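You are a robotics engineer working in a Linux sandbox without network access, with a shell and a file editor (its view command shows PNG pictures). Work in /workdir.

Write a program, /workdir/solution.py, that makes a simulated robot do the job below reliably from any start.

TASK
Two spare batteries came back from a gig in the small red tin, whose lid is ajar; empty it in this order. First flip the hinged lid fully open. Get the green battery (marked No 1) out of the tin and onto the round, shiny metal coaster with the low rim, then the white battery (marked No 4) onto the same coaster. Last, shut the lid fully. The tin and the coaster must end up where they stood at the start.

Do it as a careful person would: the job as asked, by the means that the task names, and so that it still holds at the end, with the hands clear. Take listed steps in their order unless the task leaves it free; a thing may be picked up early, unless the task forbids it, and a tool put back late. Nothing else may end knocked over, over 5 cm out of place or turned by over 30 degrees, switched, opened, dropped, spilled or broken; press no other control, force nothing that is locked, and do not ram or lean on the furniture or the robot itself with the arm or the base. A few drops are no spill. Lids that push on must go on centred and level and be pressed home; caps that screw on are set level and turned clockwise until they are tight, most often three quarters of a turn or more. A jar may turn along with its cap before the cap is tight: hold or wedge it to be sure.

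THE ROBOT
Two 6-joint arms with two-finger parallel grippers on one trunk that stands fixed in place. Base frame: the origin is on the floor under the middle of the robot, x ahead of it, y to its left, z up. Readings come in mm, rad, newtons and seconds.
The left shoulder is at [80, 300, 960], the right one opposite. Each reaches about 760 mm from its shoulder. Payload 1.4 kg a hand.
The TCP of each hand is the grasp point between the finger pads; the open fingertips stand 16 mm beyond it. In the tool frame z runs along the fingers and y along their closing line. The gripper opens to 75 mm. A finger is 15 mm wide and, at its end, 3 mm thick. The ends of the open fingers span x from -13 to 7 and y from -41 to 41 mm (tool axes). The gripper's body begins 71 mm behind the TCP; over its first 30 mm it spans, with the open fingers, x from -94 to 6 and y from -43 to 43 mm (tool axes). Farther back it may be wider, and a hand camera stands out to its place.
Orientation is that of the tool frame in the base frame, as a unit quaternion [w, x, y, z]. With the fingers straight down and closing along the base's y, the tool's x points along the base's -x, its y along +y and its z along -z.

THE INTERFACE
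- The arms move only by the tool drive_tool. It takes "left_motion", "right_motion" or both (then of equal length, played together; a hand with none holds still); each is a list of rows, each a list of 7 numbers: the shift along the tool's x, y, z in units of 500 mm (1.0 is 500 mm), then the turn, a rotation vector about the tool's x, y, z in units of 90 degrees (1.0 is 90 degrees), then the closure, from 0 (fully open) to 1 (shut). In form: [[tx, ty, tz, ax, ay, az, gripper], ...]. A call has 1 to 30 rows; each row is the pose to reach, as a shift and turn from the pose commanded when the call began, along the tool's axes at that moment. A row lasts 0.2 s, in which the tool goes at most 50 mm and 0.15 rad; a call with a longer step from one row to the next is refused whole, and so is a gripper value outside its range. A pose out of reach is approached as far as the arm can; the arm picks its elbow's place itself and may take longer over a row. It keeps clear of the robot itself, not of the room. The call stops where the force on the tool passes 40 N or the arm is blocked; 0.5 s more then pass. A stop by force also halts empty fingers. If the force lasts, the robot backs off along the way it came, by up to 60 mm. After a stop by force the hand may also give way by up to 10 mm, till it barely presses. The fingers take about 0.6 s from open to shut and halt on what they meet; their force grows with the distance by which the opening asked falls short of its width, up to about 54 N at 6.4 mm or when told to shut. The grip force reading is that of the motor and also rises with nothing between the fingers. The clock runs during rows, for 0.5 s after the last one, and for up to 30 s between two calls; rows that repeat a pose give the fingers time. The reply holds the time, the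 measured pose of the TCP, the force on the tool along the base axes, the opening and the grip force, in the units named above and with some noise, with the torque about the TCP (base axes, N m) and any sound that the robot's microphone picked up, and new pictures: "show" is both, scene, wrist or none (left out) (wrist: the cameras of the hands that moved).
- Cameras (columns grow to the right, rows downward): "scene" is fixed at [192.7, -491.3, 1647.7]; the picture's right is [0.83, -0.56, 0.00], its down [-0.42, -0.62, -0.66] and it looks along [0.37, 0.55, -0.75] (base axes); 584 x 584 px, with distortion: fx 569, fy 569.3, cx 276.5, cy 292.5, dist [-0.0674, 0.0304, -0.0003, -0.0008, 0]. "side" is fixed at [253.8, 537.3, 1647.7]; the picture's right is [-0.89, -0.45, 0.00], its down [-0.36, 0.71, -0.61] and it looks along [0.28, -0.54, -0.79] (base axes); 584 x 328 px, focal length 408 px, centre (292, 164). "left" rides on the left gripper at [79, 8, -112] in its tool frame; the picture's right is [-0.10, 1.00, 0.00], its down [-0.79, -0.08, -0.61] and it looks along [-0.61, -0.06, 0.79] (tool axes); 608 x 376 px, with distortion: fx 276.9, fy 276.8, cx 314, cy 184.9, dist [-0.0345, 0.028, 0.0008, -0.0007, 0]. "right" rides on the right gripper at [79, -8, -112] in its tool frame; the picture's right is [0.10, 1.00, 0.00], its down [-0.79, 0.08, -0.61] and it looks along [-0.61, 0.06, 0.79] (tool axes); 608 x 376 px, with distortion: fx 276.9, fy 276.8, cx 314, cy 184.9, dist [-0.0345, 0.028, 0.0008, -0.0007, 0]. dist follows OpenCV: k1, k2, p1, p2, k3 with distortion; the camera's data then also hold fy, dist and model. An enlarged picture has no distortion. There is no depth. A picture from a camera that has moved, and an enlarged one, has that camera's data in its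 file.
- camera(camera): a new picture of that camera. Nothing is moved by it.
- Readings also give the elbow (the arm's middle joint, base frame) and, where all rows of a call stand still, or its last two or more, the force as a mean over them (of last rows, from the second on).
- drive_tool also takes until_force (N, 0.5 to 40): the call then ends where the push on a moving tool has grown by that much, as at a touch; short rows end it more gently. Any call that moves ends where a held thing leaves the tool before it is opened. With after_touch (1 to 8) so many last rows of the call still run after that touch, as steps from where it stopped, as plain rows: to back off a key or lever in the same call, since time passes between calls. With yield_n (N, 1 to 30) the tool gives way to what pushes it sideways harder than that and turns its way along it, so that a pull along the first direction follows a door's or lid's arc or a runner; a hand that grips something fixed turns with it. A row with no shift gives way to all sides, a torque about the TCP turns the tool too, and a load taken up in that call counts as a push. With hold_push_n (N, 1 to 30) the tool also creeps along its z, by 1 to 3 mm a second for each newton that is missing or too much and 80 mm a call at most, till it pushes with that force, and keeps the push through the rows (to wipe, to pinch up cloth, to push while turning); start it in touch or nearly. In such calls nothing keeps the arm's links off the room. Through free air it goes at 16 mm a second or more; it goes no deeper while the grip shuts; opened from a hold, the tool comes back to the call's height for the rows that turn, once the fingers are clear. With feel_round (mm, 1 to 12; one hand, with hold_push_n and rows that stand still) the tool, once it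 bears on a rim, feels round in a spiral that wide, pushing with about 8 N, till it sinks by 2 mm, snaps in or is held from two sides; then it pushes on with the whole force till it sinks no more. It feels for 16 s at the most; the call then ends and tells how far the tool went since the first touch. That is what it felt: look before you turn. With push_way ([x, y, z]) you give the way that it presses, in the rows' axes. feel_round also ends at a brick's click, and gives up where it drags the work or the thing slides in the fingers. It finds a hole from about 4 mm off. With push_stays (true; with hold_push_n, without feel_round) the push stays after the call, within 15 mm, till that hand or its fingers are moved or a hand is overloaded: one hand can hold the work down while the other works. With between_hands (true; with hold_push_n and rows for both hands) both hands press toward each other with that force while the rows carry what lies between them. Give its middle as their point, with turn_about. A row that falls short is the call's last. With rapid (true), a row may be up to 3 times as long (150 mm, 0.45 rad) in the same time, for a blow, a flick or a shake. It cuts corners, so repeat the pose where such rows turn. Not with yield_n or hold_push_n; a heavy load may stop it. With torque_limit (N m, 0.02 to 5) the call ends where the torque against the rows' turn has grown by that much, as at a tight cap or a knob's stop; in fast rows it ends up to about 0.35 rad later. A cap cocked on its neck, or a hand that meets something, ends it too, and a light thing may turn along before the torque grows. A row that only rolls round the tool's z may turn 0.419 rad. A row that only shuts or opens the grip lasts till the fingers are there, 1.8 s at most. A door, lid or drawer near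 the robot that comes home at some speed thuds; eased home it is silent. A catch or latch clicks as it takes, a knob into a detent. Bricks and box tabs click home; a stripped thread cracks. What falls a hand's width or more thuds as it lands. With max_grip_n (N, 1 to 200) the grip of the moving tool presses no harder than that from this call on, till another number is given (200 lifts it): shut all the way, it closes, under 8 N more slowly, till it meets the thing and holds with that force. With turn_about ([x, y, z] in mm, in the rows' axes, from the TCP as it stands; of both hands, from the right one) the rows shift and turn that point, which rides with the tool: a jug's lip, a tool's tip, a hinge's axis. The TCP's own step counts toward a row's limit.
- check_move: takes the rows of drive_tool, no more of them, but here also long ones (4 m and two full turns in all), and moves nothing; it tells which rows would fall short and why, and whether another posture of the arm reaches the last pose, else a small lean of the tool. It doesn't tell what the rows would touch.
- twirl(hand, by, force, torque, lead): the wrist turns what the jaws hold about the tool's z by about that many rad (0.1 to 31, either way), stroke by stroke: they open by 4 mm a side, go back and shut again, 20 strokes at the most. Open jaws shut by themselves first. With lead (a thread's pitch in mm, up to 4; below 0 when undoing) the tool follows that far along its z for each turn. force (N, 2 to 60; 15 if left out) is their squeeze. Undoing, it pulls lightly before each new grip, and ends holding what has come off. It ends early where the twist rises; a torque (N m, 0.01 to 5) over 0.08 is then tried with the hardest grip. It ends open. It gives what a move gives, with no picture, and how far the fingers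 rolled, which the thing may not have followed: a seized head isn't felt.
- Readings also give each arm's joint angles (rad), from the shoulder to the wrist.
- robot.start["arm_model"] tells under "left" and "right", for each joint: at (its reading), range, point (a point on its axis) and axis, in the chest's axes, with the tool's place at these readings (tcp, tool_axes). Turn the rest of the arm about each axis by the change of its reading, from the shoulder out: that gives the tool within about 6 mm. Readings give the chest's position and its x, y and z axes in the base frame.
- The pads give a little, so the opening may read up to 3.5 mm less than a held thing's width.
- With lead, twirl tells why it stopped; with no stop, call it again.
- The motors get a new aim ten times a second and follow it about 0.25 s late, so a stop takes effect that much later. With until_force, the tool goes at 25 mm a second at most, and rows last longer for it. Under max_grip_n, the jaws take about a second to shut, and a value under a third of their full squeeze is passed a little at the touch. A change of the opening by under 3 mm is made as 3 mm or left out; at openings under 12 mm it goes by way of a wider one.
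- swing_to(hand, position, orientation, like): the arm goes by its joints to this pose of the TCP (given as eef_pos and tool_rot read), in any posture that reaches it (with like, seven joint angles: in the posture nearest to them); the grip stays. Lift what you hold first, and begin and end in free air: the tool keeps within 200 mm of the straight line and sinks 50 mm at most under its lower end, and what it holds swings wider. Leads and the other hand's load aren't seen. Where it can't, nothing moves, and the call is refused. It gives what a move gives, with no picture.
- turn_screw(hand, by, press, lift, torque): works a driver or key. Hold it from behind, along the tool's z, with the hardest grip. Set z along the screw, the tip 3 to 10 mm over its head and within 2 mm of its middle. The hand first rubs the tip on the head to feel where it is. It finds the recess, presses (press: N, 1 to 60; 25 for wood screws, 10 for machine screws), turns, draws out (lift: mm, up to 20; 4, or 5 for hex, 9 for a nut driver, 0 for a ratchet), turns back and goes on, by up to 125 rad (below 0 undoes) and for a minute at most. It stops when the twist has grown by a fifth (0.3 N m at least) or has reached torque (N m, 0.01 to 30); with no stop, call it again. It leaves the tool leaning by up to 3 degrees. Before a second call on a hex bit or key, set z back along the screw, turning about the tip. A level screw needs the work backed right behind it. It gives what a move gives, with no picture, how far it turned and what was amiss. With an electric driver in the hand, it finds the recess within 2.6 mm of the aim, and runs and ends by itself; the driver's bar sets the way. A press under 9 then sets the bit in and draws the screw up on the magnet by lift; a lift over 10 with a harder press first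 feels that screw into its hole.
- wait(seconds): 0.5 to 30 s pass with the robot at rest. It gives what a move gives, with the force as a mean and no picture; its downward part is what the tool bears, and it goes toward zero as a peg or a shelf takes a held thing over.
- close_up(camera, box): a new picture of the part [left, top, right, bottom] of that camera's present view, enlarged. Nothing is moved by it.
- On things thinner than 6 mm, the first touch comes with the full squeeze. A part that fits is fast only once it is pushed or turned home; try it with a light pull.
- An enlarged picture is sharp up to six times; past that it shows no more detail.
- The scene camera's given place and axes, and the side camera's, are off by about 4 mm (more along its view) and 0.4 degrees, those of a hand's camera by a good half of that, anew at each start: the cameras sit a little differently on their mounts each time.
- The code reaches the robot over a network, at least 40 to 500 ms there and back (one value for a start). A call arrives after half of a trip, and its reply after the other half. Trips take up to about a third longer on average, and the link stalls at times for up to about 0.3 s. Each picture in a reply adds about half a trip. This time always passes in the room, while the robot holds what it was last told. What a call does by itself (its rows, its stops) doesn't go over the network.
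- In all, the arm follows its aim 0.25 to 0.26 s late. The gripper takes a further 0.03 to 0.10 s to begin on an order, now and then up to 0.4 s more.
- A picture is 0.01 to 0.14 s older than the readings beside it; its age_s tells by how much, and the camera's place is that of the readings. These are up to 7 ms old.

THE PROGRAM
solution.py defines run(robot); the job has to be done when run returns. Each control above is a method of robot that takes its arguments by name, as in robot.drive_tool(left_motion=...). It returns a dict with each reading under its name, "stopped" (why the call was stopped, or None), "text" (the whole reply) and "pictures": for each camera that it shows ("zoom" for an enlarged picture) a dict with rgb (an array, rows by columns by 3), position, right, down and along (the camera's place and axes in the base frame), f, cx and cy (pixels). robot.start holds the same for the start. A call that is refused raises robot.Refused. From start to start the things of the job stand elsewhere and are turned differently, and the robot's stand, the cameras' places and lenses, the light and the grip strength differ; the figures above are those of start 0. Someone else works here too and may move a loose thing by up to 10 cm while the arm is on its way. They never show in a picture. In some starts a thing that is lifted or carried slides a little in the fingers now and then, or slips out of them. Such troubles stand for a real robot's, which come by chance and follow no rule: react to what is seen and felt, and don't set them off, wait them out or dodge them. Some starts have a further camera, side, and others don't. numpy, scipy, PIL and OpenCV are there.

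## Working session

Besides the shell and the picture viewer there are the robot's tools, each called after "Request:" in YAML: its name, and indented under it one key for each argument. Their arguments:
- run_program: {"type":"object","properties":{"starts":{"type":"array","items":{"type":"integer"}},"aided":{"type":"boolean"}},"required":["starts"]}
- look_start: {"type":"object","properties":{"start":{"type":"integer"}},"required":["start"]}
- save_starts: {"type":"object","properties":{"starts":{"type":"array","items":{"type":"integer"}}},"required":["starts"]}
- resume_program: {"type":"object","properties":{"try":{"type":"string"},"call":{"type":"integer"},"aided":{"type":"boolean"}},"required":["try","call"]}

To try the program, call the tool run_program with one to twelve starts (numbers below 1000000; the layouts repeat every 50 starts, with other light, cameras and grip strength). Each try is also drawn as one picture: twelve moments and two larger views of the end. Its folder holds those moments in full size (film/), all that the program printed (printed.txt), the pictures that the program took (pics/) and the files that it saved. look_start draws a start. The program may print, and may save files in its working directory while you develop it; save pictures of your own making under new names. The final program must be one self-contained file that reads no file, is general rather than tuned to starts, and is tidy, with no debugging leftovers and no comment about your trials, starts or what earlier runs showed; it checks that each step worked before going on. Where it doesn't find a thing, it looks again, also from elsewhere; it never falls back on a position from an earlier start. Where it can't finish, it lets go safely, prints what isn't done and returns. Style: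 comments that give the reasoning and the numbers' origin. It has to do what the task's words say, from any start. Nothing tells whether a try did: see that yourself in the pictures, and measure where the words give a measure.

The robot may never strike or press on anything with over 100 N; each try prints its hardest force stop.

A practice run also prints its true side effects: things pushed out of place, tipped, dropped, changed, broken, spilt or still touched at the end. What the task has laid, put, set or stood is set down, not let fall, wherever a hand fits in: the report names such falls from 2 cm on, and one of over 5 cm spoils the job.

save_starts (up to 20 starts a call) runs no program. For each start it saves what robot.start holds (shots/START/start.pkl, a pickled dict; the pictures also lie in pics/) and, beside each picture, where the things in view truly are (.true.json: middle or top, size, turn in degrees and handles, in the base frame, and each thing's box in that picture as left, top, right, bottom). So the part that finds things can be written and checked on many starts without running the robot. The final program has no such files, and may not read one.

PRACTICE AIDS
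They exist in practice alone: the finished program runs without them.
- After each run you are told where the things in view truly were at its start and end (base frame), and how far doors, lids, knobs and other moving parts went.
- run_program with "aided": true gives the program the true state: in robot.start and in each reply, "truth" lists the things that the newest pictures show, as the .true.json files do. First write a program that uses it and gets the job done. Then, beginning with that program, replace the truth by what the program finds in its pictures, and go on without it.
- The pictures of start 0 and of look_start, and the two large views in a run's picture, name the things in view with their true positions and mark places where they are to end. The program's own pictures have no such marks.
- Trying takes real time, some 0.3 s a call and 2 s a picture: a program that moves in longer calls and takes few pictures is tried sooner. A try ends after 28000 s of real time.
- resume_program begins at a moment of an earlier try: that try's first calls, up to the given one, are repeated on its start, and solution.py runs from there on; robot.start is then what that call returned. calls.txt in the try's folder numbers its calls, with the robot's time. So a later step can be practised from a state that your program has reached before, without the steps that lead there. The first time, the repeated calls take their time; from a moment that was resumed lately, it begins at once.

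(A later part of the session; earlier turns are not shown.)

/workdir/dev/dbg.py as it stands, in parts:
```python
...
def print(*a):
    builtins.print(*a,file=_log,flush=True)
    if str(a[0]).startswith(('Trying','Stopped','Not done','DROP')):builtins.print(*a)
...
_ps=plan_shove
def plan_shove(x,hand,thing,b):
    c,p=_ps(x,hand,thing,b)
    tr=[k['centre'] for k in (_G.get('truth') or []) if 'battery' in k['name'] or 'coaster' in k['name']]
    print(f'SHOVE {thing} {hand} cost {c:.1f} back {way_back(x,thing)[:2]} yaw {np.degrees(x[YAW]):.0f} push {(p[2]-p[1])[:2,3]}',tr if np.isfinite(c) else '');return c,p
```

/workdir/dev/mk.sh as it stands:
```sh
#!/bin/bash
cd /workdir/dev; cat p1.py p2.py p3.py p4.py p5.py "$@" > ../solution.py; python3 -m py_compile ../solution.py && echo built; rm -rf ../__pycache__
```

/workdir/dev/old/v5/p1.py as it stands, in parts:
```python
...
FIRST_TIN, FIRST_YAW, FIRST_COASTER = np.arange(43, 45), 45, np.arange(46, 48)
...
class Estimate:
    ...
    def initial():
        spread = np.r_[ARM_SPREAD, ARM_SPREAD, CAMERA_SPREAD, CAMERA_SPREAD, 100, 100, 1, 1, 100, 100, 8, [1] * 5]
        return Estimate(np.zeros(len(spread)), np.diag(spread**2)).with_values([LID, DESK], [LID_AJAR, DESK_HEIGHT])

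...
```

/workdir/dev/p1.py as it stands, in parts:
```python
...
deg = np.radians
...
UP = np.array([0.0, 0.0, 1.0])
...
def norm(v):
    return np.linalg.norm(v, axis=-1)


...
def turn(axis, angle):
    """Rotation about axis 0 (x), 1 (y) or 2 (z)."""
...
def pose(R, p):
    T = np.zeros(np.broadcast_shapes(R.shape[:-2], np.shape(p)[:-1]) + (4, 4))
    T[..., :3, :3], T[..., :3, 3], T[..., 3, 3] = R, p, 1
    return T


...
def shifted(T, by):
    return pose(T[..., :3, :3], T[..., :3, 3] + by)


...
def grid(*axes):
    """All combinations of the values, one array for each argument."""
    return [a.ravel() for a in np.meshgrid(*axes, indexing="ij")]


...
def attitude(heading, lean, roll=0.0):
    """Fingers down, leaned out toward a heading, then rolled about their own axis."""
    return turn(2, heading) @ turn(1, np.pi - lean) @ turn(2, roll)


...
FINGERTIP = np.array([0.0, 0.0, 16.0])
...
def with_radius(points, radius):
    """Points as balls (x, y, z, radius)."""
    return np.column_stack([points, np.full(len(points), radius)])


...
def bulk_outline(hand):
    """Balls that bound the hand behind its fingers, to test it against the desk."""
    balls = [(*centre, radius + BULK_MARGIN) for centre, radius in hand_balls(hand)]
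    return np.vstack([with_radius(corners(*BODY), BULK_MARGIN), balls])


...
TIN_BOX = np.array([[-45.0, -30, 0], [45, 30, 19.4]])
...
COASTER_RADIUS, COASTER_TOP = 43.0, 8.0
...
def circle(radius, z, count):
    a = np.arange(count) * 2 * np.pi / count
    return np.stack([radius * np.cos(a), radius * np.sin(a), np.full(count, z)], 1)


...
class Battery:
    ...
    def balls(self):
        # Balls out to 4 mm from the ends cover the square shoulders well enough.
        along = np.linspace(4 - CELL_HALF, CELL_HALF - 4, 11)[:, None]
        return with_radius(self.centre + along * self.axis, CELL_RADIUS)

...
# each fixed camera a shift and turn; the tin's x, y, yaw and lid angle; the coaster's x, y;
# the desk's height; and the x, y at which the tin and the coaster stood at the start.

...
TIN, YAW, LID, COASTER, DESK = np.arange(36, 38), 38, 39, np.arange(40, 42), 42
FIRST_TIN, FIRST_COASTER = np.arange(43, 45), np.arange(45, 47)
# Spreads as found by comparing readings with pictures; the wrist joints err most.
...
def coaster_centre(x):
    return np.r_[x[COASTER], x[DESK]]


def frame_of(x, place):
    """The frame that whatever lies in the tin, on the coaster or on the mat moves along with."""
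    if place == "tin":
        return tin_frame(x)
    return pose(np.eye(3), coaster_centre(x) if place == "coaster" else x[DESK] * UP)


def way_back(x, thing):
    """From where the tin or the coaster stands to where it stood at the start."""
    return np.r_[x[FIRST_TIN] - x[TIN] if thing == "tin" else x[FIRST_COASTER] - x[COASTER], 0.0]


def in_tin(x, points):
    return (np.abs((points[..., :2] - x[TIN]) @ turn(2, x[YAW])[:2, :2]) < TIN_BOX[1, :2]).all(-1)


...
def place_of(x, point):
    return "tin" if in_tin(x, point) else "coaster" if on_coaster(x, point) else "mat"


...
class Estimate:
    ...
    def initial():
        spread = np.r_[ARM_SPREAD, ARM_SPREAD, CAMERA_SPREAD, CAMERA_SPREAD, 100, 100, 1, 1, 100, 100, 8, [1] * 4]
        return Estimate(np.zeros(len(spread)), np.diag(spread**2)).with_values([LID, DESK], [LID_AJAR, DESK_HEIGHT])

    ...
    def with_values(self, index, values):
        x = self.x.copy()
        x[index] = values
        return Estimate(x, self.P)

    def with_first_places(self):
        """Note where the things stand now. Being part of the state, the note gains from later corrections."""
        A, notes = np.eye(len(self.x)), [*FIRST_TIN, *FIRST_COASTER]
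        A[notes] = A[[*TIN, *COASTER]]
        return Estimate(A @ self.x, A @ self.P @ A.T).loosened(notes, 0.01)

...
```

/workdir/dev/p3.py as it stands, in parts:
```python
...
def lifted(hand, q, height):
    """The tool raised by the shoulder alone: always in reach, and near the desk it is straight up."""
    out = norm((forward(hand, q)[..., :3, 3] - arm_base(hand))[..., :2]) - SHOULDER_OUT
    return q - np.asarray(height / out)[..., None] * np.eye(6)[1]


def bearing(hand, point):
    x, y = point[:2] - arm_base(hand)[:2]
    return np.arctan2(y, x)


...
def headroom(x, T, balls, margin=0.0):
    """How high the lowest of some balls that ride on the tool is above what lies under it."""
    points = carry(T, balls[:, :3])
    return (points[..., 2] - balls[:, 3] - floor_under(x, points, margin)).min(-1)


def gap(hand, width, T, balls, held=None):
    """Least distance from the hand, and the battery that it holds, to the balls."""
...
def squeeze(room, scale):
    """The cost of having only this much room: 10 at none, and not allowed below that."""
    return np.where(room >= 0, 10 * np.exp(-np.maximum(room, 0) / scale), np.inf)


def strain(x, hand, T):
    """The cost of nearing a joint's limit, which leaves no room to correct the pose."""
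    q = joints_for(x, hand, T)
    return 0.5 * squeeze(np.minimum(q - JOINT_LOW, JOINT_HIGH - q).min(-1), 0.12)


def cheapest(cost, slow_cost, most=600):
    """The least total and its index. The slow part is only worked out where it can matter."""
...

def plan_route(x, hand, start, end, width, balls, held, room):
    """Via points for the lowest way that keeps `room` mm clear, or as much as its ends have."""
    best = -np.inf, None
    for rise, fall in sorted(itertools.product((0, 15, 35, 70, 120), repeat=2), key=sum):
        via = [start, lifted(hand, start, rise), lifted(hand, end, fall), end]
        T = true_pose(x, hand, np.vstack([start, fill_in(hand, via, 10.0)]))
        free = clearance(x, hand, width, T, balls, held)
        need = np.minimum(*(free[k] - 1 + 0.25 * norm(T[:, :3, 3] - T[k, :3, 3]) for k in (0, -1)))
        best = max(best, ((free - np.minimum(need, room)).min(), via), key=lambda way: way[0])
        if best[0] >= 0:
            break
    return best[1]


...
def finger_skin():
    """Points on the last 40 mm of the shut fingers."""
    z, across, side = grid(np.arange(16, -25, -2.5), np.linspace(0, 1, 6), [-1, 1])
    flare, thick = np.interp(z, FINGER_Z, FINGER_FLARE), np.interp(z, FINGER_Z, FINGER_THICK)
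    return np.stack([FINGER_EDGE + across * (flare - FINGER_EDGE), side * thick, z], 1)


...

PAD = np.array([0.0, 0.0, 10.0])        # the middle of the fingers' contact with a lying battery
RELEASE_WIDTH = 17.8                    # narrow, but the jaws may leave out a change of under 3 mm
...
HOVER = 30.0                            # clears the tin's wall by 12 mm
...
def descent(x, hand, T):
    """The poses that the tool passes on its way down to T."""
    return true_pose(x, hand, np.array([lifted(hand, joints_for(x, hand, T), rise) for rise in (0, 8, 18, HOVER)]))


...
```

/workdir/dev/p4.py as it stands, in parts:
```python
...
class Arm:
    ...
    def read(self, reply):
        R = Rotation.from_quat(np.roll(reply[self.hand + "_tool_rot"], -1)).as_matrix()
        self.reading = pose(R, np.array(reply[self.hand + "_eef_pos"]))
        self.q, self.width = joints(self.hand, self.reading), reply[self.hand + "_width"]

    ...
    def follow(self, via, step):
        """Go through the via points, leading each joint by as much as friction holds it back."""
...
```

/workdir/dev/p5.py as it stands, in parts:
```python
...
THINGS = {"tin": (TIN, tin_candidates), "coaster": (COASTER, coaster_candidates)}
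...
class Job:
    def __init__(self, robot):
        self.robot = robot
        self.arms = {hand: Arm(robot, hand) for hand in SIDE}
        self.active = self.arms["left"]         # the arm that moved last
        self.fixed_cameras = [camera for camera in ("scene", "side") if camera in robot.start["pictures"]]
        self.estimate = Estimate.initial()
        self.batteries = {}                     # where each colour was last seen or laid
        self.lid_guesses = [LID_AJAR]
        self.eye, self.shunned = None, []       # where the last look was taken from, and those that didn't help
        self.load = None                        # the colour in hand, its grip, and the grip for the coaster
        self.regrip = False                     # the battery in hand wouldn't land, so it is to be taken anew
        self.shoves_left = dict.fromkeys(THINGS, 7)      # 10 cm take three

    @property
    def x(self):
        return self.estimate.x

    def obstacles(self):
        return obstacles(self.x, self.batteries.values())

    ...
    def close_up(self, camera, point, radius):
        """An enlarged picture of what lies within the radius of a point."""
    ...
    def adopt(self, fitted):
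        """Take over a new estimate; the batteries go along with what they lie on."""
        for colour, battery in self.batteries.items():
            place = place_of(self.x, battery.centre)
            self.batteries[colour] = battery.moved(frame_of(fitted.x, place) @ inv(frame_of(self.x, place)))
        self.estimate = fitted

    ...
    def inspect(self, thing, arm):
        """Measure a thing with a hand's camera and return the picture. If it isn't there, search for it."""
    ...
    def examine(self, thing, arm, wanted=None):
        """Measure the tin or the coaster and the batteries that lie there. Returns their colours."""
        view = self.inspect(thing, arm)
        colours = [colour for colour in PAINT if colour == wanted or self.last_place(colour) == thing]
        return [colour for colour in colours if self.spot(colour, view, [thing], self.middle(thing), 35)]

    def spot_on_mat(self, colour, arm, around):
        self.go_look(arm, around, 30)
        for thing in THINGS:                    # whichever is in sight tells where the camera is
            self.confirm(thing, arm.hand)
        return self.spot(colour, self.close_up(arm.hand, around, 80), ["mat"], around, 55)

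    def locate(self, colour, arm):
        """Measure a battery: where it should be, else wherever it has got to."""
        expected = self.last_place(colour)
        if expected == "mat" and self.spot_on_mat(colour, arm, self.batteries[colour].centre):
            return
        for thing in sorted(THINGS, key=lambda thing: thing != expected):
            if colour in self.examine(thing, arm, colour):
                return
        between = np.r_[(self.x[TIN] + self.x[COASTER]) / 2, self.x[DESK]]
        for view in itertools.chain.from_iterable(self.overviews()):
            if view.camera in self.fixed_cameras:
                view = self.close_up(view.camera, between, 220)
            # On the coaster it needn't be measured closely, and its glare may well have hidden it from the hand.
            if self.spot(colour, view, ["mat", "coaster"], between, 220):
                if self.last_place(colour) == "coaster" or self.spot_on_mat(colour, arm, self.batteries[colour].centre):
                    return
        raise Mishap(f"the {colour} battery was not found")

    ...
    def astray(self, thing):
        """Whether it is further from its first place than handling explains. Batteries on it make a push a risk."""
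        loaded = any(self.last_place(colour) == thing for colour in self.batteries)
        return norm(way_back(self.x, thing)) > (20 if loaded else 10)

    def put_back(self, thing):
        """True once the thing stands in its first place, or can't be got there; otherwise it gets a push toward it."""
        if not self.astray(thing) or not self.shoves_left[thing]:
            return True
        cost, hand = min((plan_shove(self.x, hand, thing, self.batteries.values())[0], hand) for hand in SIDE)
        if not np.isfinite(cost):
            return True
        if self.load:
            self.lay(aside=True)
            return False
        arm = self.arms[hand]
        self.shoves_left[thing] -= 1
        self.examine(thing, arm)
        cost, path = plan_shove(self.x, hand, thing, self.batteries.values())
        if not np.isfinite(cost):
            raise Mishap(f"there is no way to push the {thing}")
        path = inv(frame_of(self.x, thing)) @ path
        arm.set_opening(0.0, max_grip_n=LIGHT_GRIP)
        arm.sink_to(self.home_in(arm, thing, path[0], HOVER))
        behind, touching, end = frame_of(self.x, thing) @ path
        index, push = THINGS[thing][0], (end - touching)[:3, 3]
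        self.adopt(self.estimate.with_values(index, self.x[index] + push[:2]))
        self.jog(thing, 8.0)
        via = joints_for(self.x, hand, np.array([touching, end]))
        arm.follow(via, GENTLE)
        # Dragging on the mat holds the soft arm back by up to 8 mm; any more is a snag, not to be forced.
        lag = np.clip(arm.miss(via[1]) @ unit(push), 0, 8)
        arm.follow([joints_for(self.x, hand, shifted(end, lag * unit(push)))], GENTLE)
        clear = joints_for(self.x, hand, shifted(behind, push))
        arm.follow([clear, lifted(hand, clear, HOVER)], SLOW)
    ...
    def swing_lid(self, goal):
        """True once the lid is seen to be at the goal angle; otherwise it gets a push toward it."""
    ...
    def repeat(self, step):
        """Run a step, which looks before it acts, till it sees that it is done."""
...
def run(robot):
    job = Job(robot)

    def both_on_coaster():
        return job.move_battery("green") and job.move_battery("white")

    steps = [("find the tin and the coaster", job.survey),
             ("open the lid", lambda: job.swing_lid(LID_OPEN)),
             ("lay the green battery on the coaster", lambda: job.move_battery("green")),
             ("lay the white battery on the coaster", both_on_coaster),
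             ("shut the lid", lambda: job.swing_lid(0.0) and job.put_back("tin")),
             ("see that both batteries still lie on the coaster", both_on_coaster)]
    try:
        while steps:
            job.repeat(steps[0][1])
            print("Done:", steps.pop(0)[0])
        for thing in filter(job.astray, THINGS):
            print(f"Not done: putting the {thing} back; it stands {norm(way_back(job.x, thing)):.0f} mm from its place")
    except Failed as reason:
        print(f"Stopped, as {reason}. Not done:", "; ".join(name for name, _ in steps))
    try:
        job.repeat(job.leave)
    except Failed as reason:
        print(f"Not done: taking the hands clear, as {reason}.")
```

View /workdir/runs/054_start532/z.png

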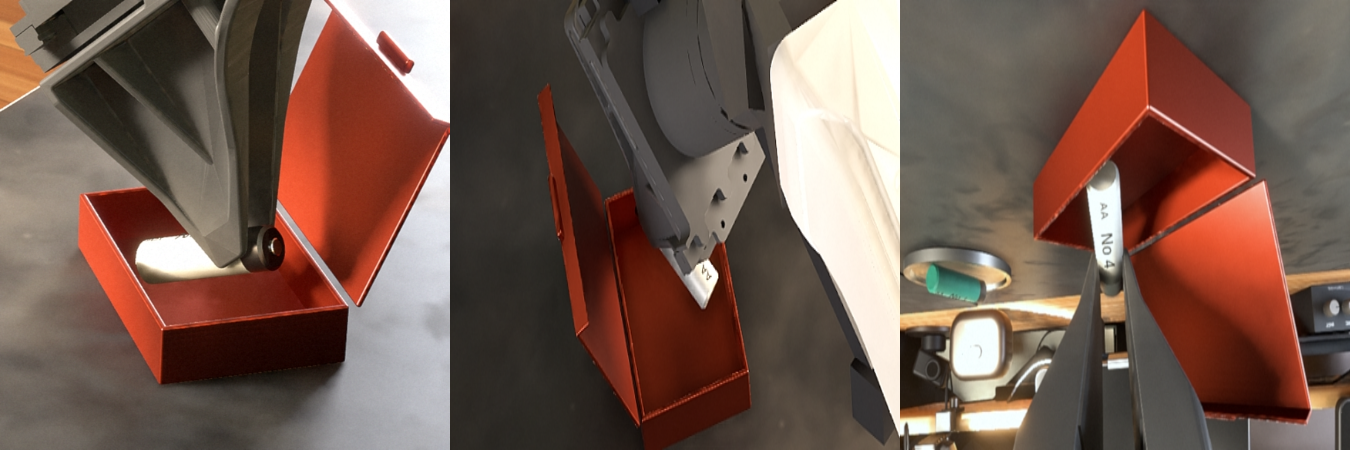

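```bash
cd /workdir/dev; ls old old/v5; diff <(sed -n '/^def plan_shove/,/^PAD/p' old/v5/p3.py) <(sed -n '/^def plan_shove/,/^PAD/p' p3.py); diff <(sed -n '/def astray/,/---- the lid/p' old/v5/p5.py) <(sed -n '/def astray/,/---- the lid/p' p5.py); grep -n "FIRST" old/v5/p1.py; cat inj*.py | head -90
```

```text
old:
dbg.py
final_a.py
p1.py
p2.py
p3.py
p4.py
p5.py
v2
v3
v4
v5
v6

old/v5:
dbg.py
inj2.py
p1.py
p2.py
p3.py
p4.py
p5.py
12,13d11
<     # By the usual model of sliding friction, such a push 0.7 mm off the tin's middle turns it by a degree.
<     aside = np.clip(40 * to_rotvec(turn(2, x[YAW] - x[FIRST_YAW]))[2], -12, 12) * (thing == "tin")
21c19
<         along, across, _ = ((own[:, :3] - centre) @ line - [0, aside, 0]).T
---
>         along, across, _ = ((own[:, :3] - centre) @ line).T
23c21
<         T = pose(R, centre + line @ [-85, aside, 0] - tips)
---
>         T = pose(R, centre - 85 * way - tips)
34c32,33
<         room = min(cdist(own[:, :2] + part * length * way[:2], other[:, :2]).min() - other[:, 3].max() for part in (0.5, 1))
---
>         passing = np.vstack([own[:, :2] + part * length * way[:2] for part in (0.5, 1)])
>         room = cdist(passing, other[:, :2]).min() - other[:, 3].max()
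14c14
<             self.lay(giving_up=True)
---
>             self.lay(aside=True)
29c29,33
<         arm.follow(joints_for(self.x, hand, np.array([touching, end])), GENTLE)
---
>         via = joints_for(self.x, hand, np.array([touching, end]))
>         arm.follow(via, GENTLE)
>         # Dragging on the mat holds the soft arm back by up to 8 mm; any more is a snag, not to be forced.
>         lag = np.clip(arm.miss(via[1]) @ unit(push), 0, 8)
>         arm.follow([joints_for(self.x, hand, shifted(end, lag * unit(push)))], GENTLE)
291:FIRST_TIN, FIRST_YAW, FIRST_COASTER = np.arange(43, 45), 45, np.arange(46, 48)
316:    return np.r_[x[FIRST_TIN] - x[TIN] if thing == "tin" else x[FIRST_COASTER] - x[COASTER], 0.0]
373:        A, notes = np.eye(len(self.x)), [*FIRST_TIN, FIRST_YAW, *FIRST_COASTER]
# development only: let the battery go at chosen moments, to try the recovery
_S={'n':0}
def _drop(arm):
    print('DROP at',true_pose(_G['job'].x,arm.hand,arm.q)[:3,3])
    arm.closure=0.7;arm.play([arm.command]*3);arm.closure=1.0;arm.play([arm.command]*3)
_tr=Job.travel
def _travel(self,arm,q,room=15.0):
    if arm.held:
        _S['n']+=1
        what=PLAN.get(_S['n'])
        if what is not None:
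            via = plan_route(self.x, arm.hand, arm.q, q, max(arm.width, 0), self.obstacles(), arm.held, room)
            path=fill_in(arm.hand,via,CARRYING);k=int(what*len(path))
            if k:arm.follow(list(path[:k]),CARRYING)
            _drop(arm)
    _tr(self,arm,q,room)
Job.travel=_travel
PLAN={1:0.0,2:0.7,5:0.0}
# development only: pretend that the things first stood elsewhere, to try the pushing
_S={}
_lay2=Job.lay
def _l(self,aside=False):
    if 'd' not in _S and self.load[1] is self.load[2]:
        for a in np.random.default_rng(int(self.x[COASTER][0])).uniform(0,6.28,50):
            d=70*np.array([np.cos(a),np.sin(a)]);p=self.x[COASTER]+d
            if norm(p-self.x[TIN])>125 and 450<p[0]<660:break
        _S['d']=d;self.estimate.x[FIRST_TIN]+=[-30,30]
        self.estimate.x[FIRST_COASTER]+=d
        raise Mishap('PRETEND moved')
    return _lay2(self,aside)
Job.lay=_l
_mb=Job.move_battery
def _move(self,colour):
    if colour=='white' and colour not in _S:
        _S[colour]=1;self.estimate.x[FIRST_COASTER]-=_S['d']
    return _mb(self,colour)
Job.move_battery=_move
# development only: take the battery with another lean than believed, as if it had tilted in the fingers
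_pp=plan_pick;_S={'on':False}
_pk3=Job.pick
def plan_pick(x,grip,battery,others):
    if _S['on']:grip=_S['g']
    return _pp(x,grip,battery,others)
def _pick3(self,colour,g,tk):
    if colour not in _S:
        _S[colour]=1
        for lean in (50,43):
            _S['g']=Grip(g.hand,deg(lean),15)
            if np.isfinite(_pp(self.x,_S['g'],self.batteries[colour],self.others(colour))[0]):break
        g=tk=GRIPS[30*(g.hand=='right')+(6*0+4)];_S['on']=True;print('DROP pretend tilt',lean-15)
    try:return _pk3(self,colour,g,tk)
    finally:_S['on']=False
Job.pick=_pick3
# development only: force a large skew
_S={'on':None,'list':[55,43,55,43]}
_pk4=Job.pick;_grid=grid
def grid(*axes):
    if _S['on'] and len(axes)==4 and list(axes[0])==[-1,1]:axes=(axes[0],deg([_S['on'],-_S['on']]),*axes[2:])
    return _grid(*axes)
def _pick4(self,colour,g,tk):
    if _S['list']:
        _S['on']=_S['list'].pop(0)
        b,o=self.batteries[colour],self.others(colour)
        gs=[k for k in GRIPS if k.hand==g.hand and abs(carry(k.pose,PAD[None])[0,0])+33*deg(_S['on'])<34.5]
        best=min(gs,key=lambda k:plan_pick(self.x,k,b,o)[0])
        if np.isfinite(plan_pick(self.x,best,b,o)[0]):
            g=best;print('DROP pretend skew',_S['on'],_gname(g),place_of(self.x,b.centre))
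            if place_of(self.x,b.centre)=='mat':tk=g
            else:tk=copy.copy(tk)
        else:_S['list'].insert(0,_S['on']);_S['on']=None
    try:return _pk4(self,colour,g,tk)
    finally:_S['on']=None
Job.pick=_pick4
```

```bash
cd /workdir; cat > solution.py <<'EOF'
import cv2, numpy as np
from scipy.spatial.transform import Rotation
def run(robot):
    P=np.array([577,45,975.])
    ims=[]
    R=Rotation.from_quat(np.roll(robot.start['left_tool_rot'],-1)).as_matrix()
    for k in range(3):
        d=R.T@[0,0,15]
        r=robot.drive_tool(left_motion=[[*(d*f/500),0,0,0,1] for f in (.33,.66,1,1)])
        for c in ('scene',):
            r=robot.camera(camera=c);p=r['pictures'][c]
            t=r.get('truth'); t=t['things'] if isinstance(t,dict) else t
            print(r['left_eef_pos'],r['left_width'],[(k['centre'],k.get('tilt'),k.get('foot_top_z')) for k in t if 'battery' in k['name']])
            d=P-np.array(p['position']);z=d@np.array(p['along'])
            u=p['cx']+p['f']*(d@np.array(p['right']))/z;v=p['cy']+p['f']*(d@np.array(p['down']))/z
            h=70*p['f']/z;H,W=p['rgb'].shape[:2]
            z=robot.close_up(camera=c,box=[int(max(u-h,0)),int(max(v-h,0)),int(min(u+h,W)),int(min(v+h,H))])
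            im=z['pictures']['zoom']['rgb'][...,::-1]
            ims.append(cv2.resize(im,(450,450)))
    cv2.imwrite('z.png',np.hstack(ims))
EOF
```

```text
(no output)
```

Request:
resume_program:
  try: "052_start532"
  call: 112
  aided: true

```text
start 532: the program crashed; ended at 247 s after 2 calls; force stops 0; side effects: cell is still touched; picture: runs/055_start532/film.png
truly, at the start (base frame, mm): pick tin lid middle [571.0, 51.0, 971.0], turned to 29.6 degrees (shut 0.0, open 115.0); rechargeable battery middle [558.0, 60.0, 942.0], turned -90.0 degrees; metal coaster middle [682.0, -103.0, 937.0], turned 27.0 degrees; rechargeable battery middle [583.0, 40.0, 942.0], turned -90.0 degrees; clear key middle [570.0, 319.0, 946.0], slid to -0.0 (shut 0.0, open 2.0); keypad full stop key middle [570.0, 338.0, 946.0], slid to -0.0 (shut 0.0, open 2.0); keypad zero key middle [570.0, 366.0, 946.0], slid to -0.0 (shut 0.0, open 2.0); right arrow key middle [570.0, 399.0, 946.0], slid to -0.0 (shut 0.0, open 2.0); keypad enter key middle [590.0, 319.0, 947.0], slid to -0.0 (shut 0.0, open 2.0); keypad three key middle [590.0, 338.0, 947.0], slid to -0.0 (shut 0.0, open 2.0); down arrow key middle [570.0, 418.0, 946.0], slid to -0.0 (shut 0.0, open 2.0); keypad two key middle [590.0, 356.0, 947.0], slid to -0.0 (shut 0.0, open 2.0); keypad one key middle [590.0, 375.0, 947.0], slid to -0.0 (shut 0.0, open 2.0); left arrow key middle [570.0, 436.0, 946.0], slid to -0.0 (shut 0.0, open 2.0); keypad equals key middle [611.0, 319.0, 948.0], slid to -0.0 (shut 0.0, open 2.0); keypad six key middle [611.0, 338.0, 948.0], slid to -0.0 (shut 0.0, open 2.0)
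truly, at the end (base frame, mm): pick tin lid middle [600.0, 85.0, 987.0], turned to 113.4 degrees (shut 0.0, open 115.0); rechargeable battery middle [667.0, -95.0, 948.0], turned -73.0 degrees; metal coaster middle [682.0, -103.0, 937.0], turned 27.0 degrees; rechargeable battery middle [577.0, 39.0, 981.0], turned -90.0 degrees; pick tin middle [570.0, 50.0, 943.0], turned -40.0 degrees; desk mat middle [632.0, 63.0, 932.0], turned -90.0 degrees; desk middle [823.0, 34.0, 889.0], slid to 0.1 (shut 0.0, open 170.0); tablet middle [839.0, 59.0, 1091.0], turned -90.0 degrees; keypad enter key middle [590.0, 319.0, 947.0], slid to -0.0 (shut 0.0, open 2.0); clear key middle [570.0, 319.0, 946.0], slid to -0.0 (shut 0.0, open 2.0); keypad equals key middle [611.0, 319.0, 948.0], slid to -0.0 (shut 0.0, open 2.0); keypad plus key middle [632.0, 319.0, 950.0], slid to -0.0 (shut 0.0, open 2.0); keypad minus key middle [653.0, 319.0, 951.0], slid to -0.0 (shut 0.0, open 2.0); calculator key middle [669.0, 319.0, 952.0], slid to -0.0 (shut 0.0, open 2.0); keypad three key middle [590.0, 338.0, 947.0], slid to -0.0 (shut 0.0, open 2.0); keypad full stop key middle [570.0, 338.0, 946.0], slid to -0.0 (shut 0.0, open 2.0)
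truly, parts that move: pick tin lid turns from 0 (shut) to 115 (open) degrees: 29.6 at the start, 29.6 to 113.4 on the way, 113.4 at the end; clear key slides from 0 (shut) to 2 (open) mm: -0 at the start, -0 to -0 on the way, -0 at the end; keypad full stop key slides from 0 (shut) to 2 (open) mm: -0 at the start, -0 to -0 on the way, -0 at the end; keypad zero key slides from 0 (shut) to 2 (open) mm: -0 at the start, -0 to -0 on the way, -0 at the end; right arrow key slides from 0 (shut) to 2 (open) mm: -0 at the start, -0 to -0 on the way, -0 at the end; keypad enter key slides from 0 (shut) to 2 (open) mm: -0 at the start, -0 to -0 on the way, -0 at the end; keypad three key slides from 0 (shut) to 2 (open) mm: -0 at the start, -0 to -0 on the way, -0 at the end; down arrow key slides from 0 (shut) to 2 (open) mm: -0 at the start, -0 to -0 on the way, -0 at the end
Traceback (most recent call last):
  File "solution.py", line 13, in run
    print(r['left_eef_pos'],r['left_width'],[(k['centre'],k.get('tilt'),k.get('foot_top_z')) for k in t if 'battery' in k['name']])
          ~^^^^^^^^^^^^^^^^
KeyError: 'left_eef_pos'
```

```bash
cd /workdir/dev; mkdir -p old/v7; cp p*.py old/v7/; python3 - <<'EOF'
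import re
def sub(f,a,b):
    s=open(f).read();assert s.count(a)==1,(f,a,s.count(a));open(f,'w').write(s.replace(a,b))
sub('p3.py','''def plan_route(x, hand''','''DROOP = 20.0        # a held battery may tilt in the fingers, which brings one end this much lower


def plan_route(x, hand''')
sub('p3.py','''lifted(hand, end, fall), end]''','''lifted(hand, end, fall + DROOP * bool(held)), end]''')
sub('p5.py','''        self.regrip = False
        arm.follow([lifted(arm.hand, q, HOVER)], SLOW)
''','''        self.regrip = False
        arm.follow([lifted(arm.hand, q, HOVER + DROOP)], SLOW)      # or it might hook the tin's wall
''')
sub('p5.py','''        if self.load:
            self.examine("coaster", self.active)        # laying it down went wrong
''','''        if self.load:
            for thing in THINGS:                        # laying it down went wrong
                self.examine(thing, self.active)
''')
sub('p5.py','''        if expected == "mat" and self.spot_on_mat(colour, arm, self.batteries[colour].centre):
            return
''','''        if expected == "mat":
            self.inspect("tin", arm)            # it stands close by, and emptying it may have shifted it
            if self.spot_on_mat(colour, arm, self.batteries[colour].centre):
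                return
''')
EOF
grep -n "green\|LAY\|PICK" ../runs/052_start551/log.txt | cut -c1-150
```

```text
37:  [18] green 0.71 tin [617.4 110.7 943.1] yaw -2 true None 0.3s
44:  [22] green 0.85 tin [617.6 111.  942.7] yaw -2 true None 0.4s
46:PICK green cost 5.9 w 20.0 at [610.8 111.3 951.8]
53:LAY green cost 3.4 at [587.9  -2.5 940.7] yaw -15 twist 0 slope -0
62:  [27] green 0.93 mat [587.5  -4.7 940.7] yaw -16 true None 0.3s
73:  [32] green 1.01 mat [586.4  -2.1 940.5] yaw -17 true None 0.3s
74:PICK green cost 5.3 w 32.0 at [558.9   6.  948.8]
80:LAY green cost 12.0 at [770.5 -87.6 948.5] yaw 50 twist -45 slope 0
96:  [35] green 0.72 coaster [792.9 -90.3 948.4] yaw 28 true None 0.3s
98:Done: lay the green battery on the coaster
101:  [37] green 0.87 coaster [792.9 -90.5 948.3] yaw 28 true None 0.3s
110:  [41] green 0.83 coaster [794.1 -91.7 948.5] yaw 28 true None 0.3s
114:PICK white cost 5.5 w 20.0 at [640.7  87.3 951. ]
122:LAY white cost 3.5 at [586.3  -3.5 940.8] yaw 0 twist 0 slope 0
130:  [46] green 0.84 coaster [793.7 -91.9 948.8] yaw 28 true None 0.3s
140:  [51] green 0.86 coaster [793.4 -90.  948.8] yaw 28 true None 0.2s
145:PICK white cost 2.7 w 32.0 at [560.5  -2.8 950. ]
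152:LAY white cost 10.7 at [758.1 -71.4 949.6] yaw 59 twist -45 slope -3
171:  [58] green 0.87 coaster [793.1 -90.  948.8] yaw 25 true None 0.2s
176:  [61] green 0.86 coaster [792.8 -90.  948.8] yaw 29 true None 0.2s
199:  [67] green 0.86 coaster [792.8 -91.  949. ] yaw 26 true None 0.3s
204:  [70] green 0.85 coaster [791.6 -90.5 949.1] yaw 27 true None 0.2s
```

```bash
cd /workdir/dev; python3 - <<'EOF'
def sub(f,a,b):
    s=open(f).read();assert s.count(a)==1,(f,a,s.count(a));open(f,'w').write(s.replace(a,b))
sub('p1.py','''# the desk's height; and the x, y at which the tin and the coaster stood at the start.''',
 '''# the desk's height; and the tin's x, y, yaw and the coaster's x, y as they were at the start.''')
sub('p1.py','''FIRST_TIN, FIRST_COASTER = np.arange(43, 45), np.arange(45, 47)''',
 '''FIRST_TIN, FIRST_YAW, FIRST_COASTER = np.arange(43, 45), 45, np.arange(46, 48)''')
sub('p1.py','''8, [1] * 4]''','''8, [1] * 5]''')
sub('p1.py','''[*FIRST_TIN, *FIRST_COASTER]
        A[notes] = A[[*TIN, *COASTER]]''','''[*FIRST_TIN, FIRST_YAW, *FIRST_COASTER]
        A[notes] = A[[*TIN, YAW, *COASTER]]''')
sub('p1.py','''def in_tin(x, points):''','''def turn_back(x, thing):
    """The turn that the tin needs to stand as it did; none if under 12 degrees. Shut, it looks alike both ways round."""
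    angle = (x[FIRST_YAW] - x[YAW] + np.pi / 2) % np.pi - np.pi / 2
    return angle if thing == "tin" and abs(angle) > deg(12) else 0.0


def in_tin(x, points):''')
s=open('p3.py').read()
a=s.index('def plan_shove');b=s.index('PAD = np.array')
s=s[:a]+'''def pushes(x, thing):
    """Pushes toward a thing's first place: direction, offset from its middle, length, the turn it gives, and cost.

    Pushed at one point the thing veers off in time, so a push is 40 mm at the most.
    """
    back, angle = way_back(x, thing), turn_back(x, thing)
    if not angle:                               # through the middle; it may go aslant, round the other thing
        straight, length = np.arctan2(back[1], back[0]), norm(back) / np.ceil(norm(back) / 40)
        return [(straight + slant, 0.0, length * np.cos(slant), 0.0, 8 * slant**2)
                for slant in deg([0, -25, 25, -50, 50])]
    # Square on a wall, 12 mm from its end. The rate is that of the usual model of sliding friction.
    directions, offsets = x[YAW] + deg([0, 90, 180, 270]), -np.sign(angle) * (np.tile(TIN_BOX[1, 1::-1], 2) - 12)
    rates = -offsets / (40**2 + offsets**2)
    lengths = np.minimum(angle / rates, 40)
    astray = norm(back - lengths[:, None] * turn(2, directions)[:, :, 0])
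    return list(zip(directions, offsets, lengths, rates * lengths, astray / 20 + 10 * np.abs(angle - rates * lengths)))


def plan_shove(x, hand, thing, batteries):
    """The cost, poses and turn of sliding the coaster or the shut tin toward its first place with the shut fingers.

    The poses are: behind the thing, touching it, and at the end of the push.
    """
    rim = with_radius(coaster_centre(x) + np.vstack([circle(COASTER_RADIUS, z, 72) for z in (4, COASTER_TOP)]), 0.0)
    own, other = (obstacles(x), rim) if thing == "tin" else (rim, obstacles(x))
    riding = np.vstack([own] + [cell.balls() for cell in batteries if place_of(x, cell.centre) == thing])
    other = np.vstack([other] + [cell.balls() for cell in batteries if place_of(x, cell.centre) != thing])
    centre = frame_of(x, thing)[:3, 3]
    heading, lean, roll = grid(deg(np.arange(-60, 61, 15)), deg(np.arange(0, 65, 8)), deg(np.arange(-100, 101, 20)))
    R = attitude(bearing(hand, centre) + heading, lean, roll)
    tips = (R @ FINGERTIP) * [1, 1, 0] + (R[:, 2] @ finger_skin().T).min(1)[:, None] * UP      # they slide on the mat

    def plan(direction, offset, length, angle, drawback):
        line = turn(2, direction)
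        way, aim = line[:, 0], centre + offset * line[:, 1]
        along, across, _ = ((own[:, :3] - aim) @ line).T
        spot, flanks = own[(np.abs(across) < 4) & (along < 0)], own[np.abs(across) > 14]
        T = pose(R, aim - 85 * way - tips)
        for _ in range(10):                     # close in till the fingers touch the spot
            T = shifted(T, gap(hand, 0, T, spot)[:, None] * way)
        path = np.array([shifted(T, by * way) for by in (-8, 0, length)])

        def slow_cost(i):
            coming = gap(hand, 0, descent(x, hand, path[0, i]), riding).min(0)
            free = gap(hand, 0, path[:, i], other).min(0)
            touch = np.minimum(gap(hand, 0, T[i], flanks), gap(hand, 0, T[i], riding) + 3)
            return squeeze(coming - 2, 2) + squeeze(free - 2, 4) + 0.3 * squeeze(touch, 1)

        passing = np.vstack([own[:, :2] + part * length * way[:2] for part in (0.5, 1)])
        room = cdist(passing, other[:, :2]).min() - other[:, 3].max()
        cost = (strain(x, hand, path).max(0) + squeeze(headroom(x, T, bulk_outline(hand)), 4)
                + drawback + squeeze(room - 3, 3))
        total, k = cheapest(cost, slow_cost)
        return total, path[:, k], angle

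    return min(itertools.starmap(plan, pushes(x, thing)), key=lambda planned: planned[0])


'''+s[b:]
open('p3.py','w').write(s)
sub('p5.py','''        return norm(way_back(self.x, thing)) > (20 if loaded else 10)''','''        return norm(way_back(self.x, thing)) > (20 if loaded else 10) or turn_back(self.x, thing) != 0''')
sub('p5.py','''        cost, path = plan_shove(self.x, hand, thing, self.batteries.values())''','''        cost, path, angle = plan_shove(self.x, hand, thing, self.batteries.values())''')
sub('p5.py','''        self.adopt(self.estimate.with_values(index, self.x[index] + push[:2]))''','''        self.adopt(self.estimate.with_values([*index, YAW], np.r_[self.x[index] + push[:2], self.x[YAW] + angle]))''')
sub('p5.py','''dict.fromkeys(THINGS, 7)      # 10 cm take three''','''dict.fromkeys(THINGS, 9)      # 10 cm take three, and so do 60 degrees''')
sub('p5.py','''            print(f"Not done: putting the {thing} back; it stands {norm(way_back(job.x, thing)):.0f} mm from its place")''',
'''            print(f"Not done: putting the {thing} back in its place")''')
sub('dbg.py','''    c,p=_ps(x,hand,thing,b)''','''    c,p,an=_ps(x,hand,thing,b)''')
sub('dbg.py',''',tr if np.isfinite(c) else '');return c,p''',''',f'turn {np.degrees(an):.0f} of {np.degrees(turn_back(x,thing)):.0f}',tr if np.isfinite(c) else '');return c,p,an''')
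EOF
cat > inj5.py <<'EOF'
# development only: skip the batteries; pretend that the tin first stood turned
def _run(robot):
    job=Job(robot);job.repeat(job.survey)
    r=np.random.default_rng(int(job.x[COASTER][0]*7))
    a=r.choice([-1,1])*r.uniform(25,60);d=r.uniform(-25,25,2)*r.choice([0,1])
    print('DROP pretend',a,d,'goal',job.x[TIN]+d,np.degrees(job.x[YAW])+a)
    job.estimate.x[FIRST_YAW]+=deg(a);job.estimate.x[FIRST_TIN]+=d
    job.repeat(lambda: job.swing_lid(0.0) and job.put_back("tin"))
    print('DROP end',way_back(job.x,'tin'),np.degrees(job.x[FIRST_YAW]-job.x[YAW]),job.shoves_left)
    job.repeat(job.leave)
EOF
./mk.sh dbg.py inj5.py; awk 'length>120{print FILENAME": "FNR}' p?.py
```

```text
built
p1.py: 323
```

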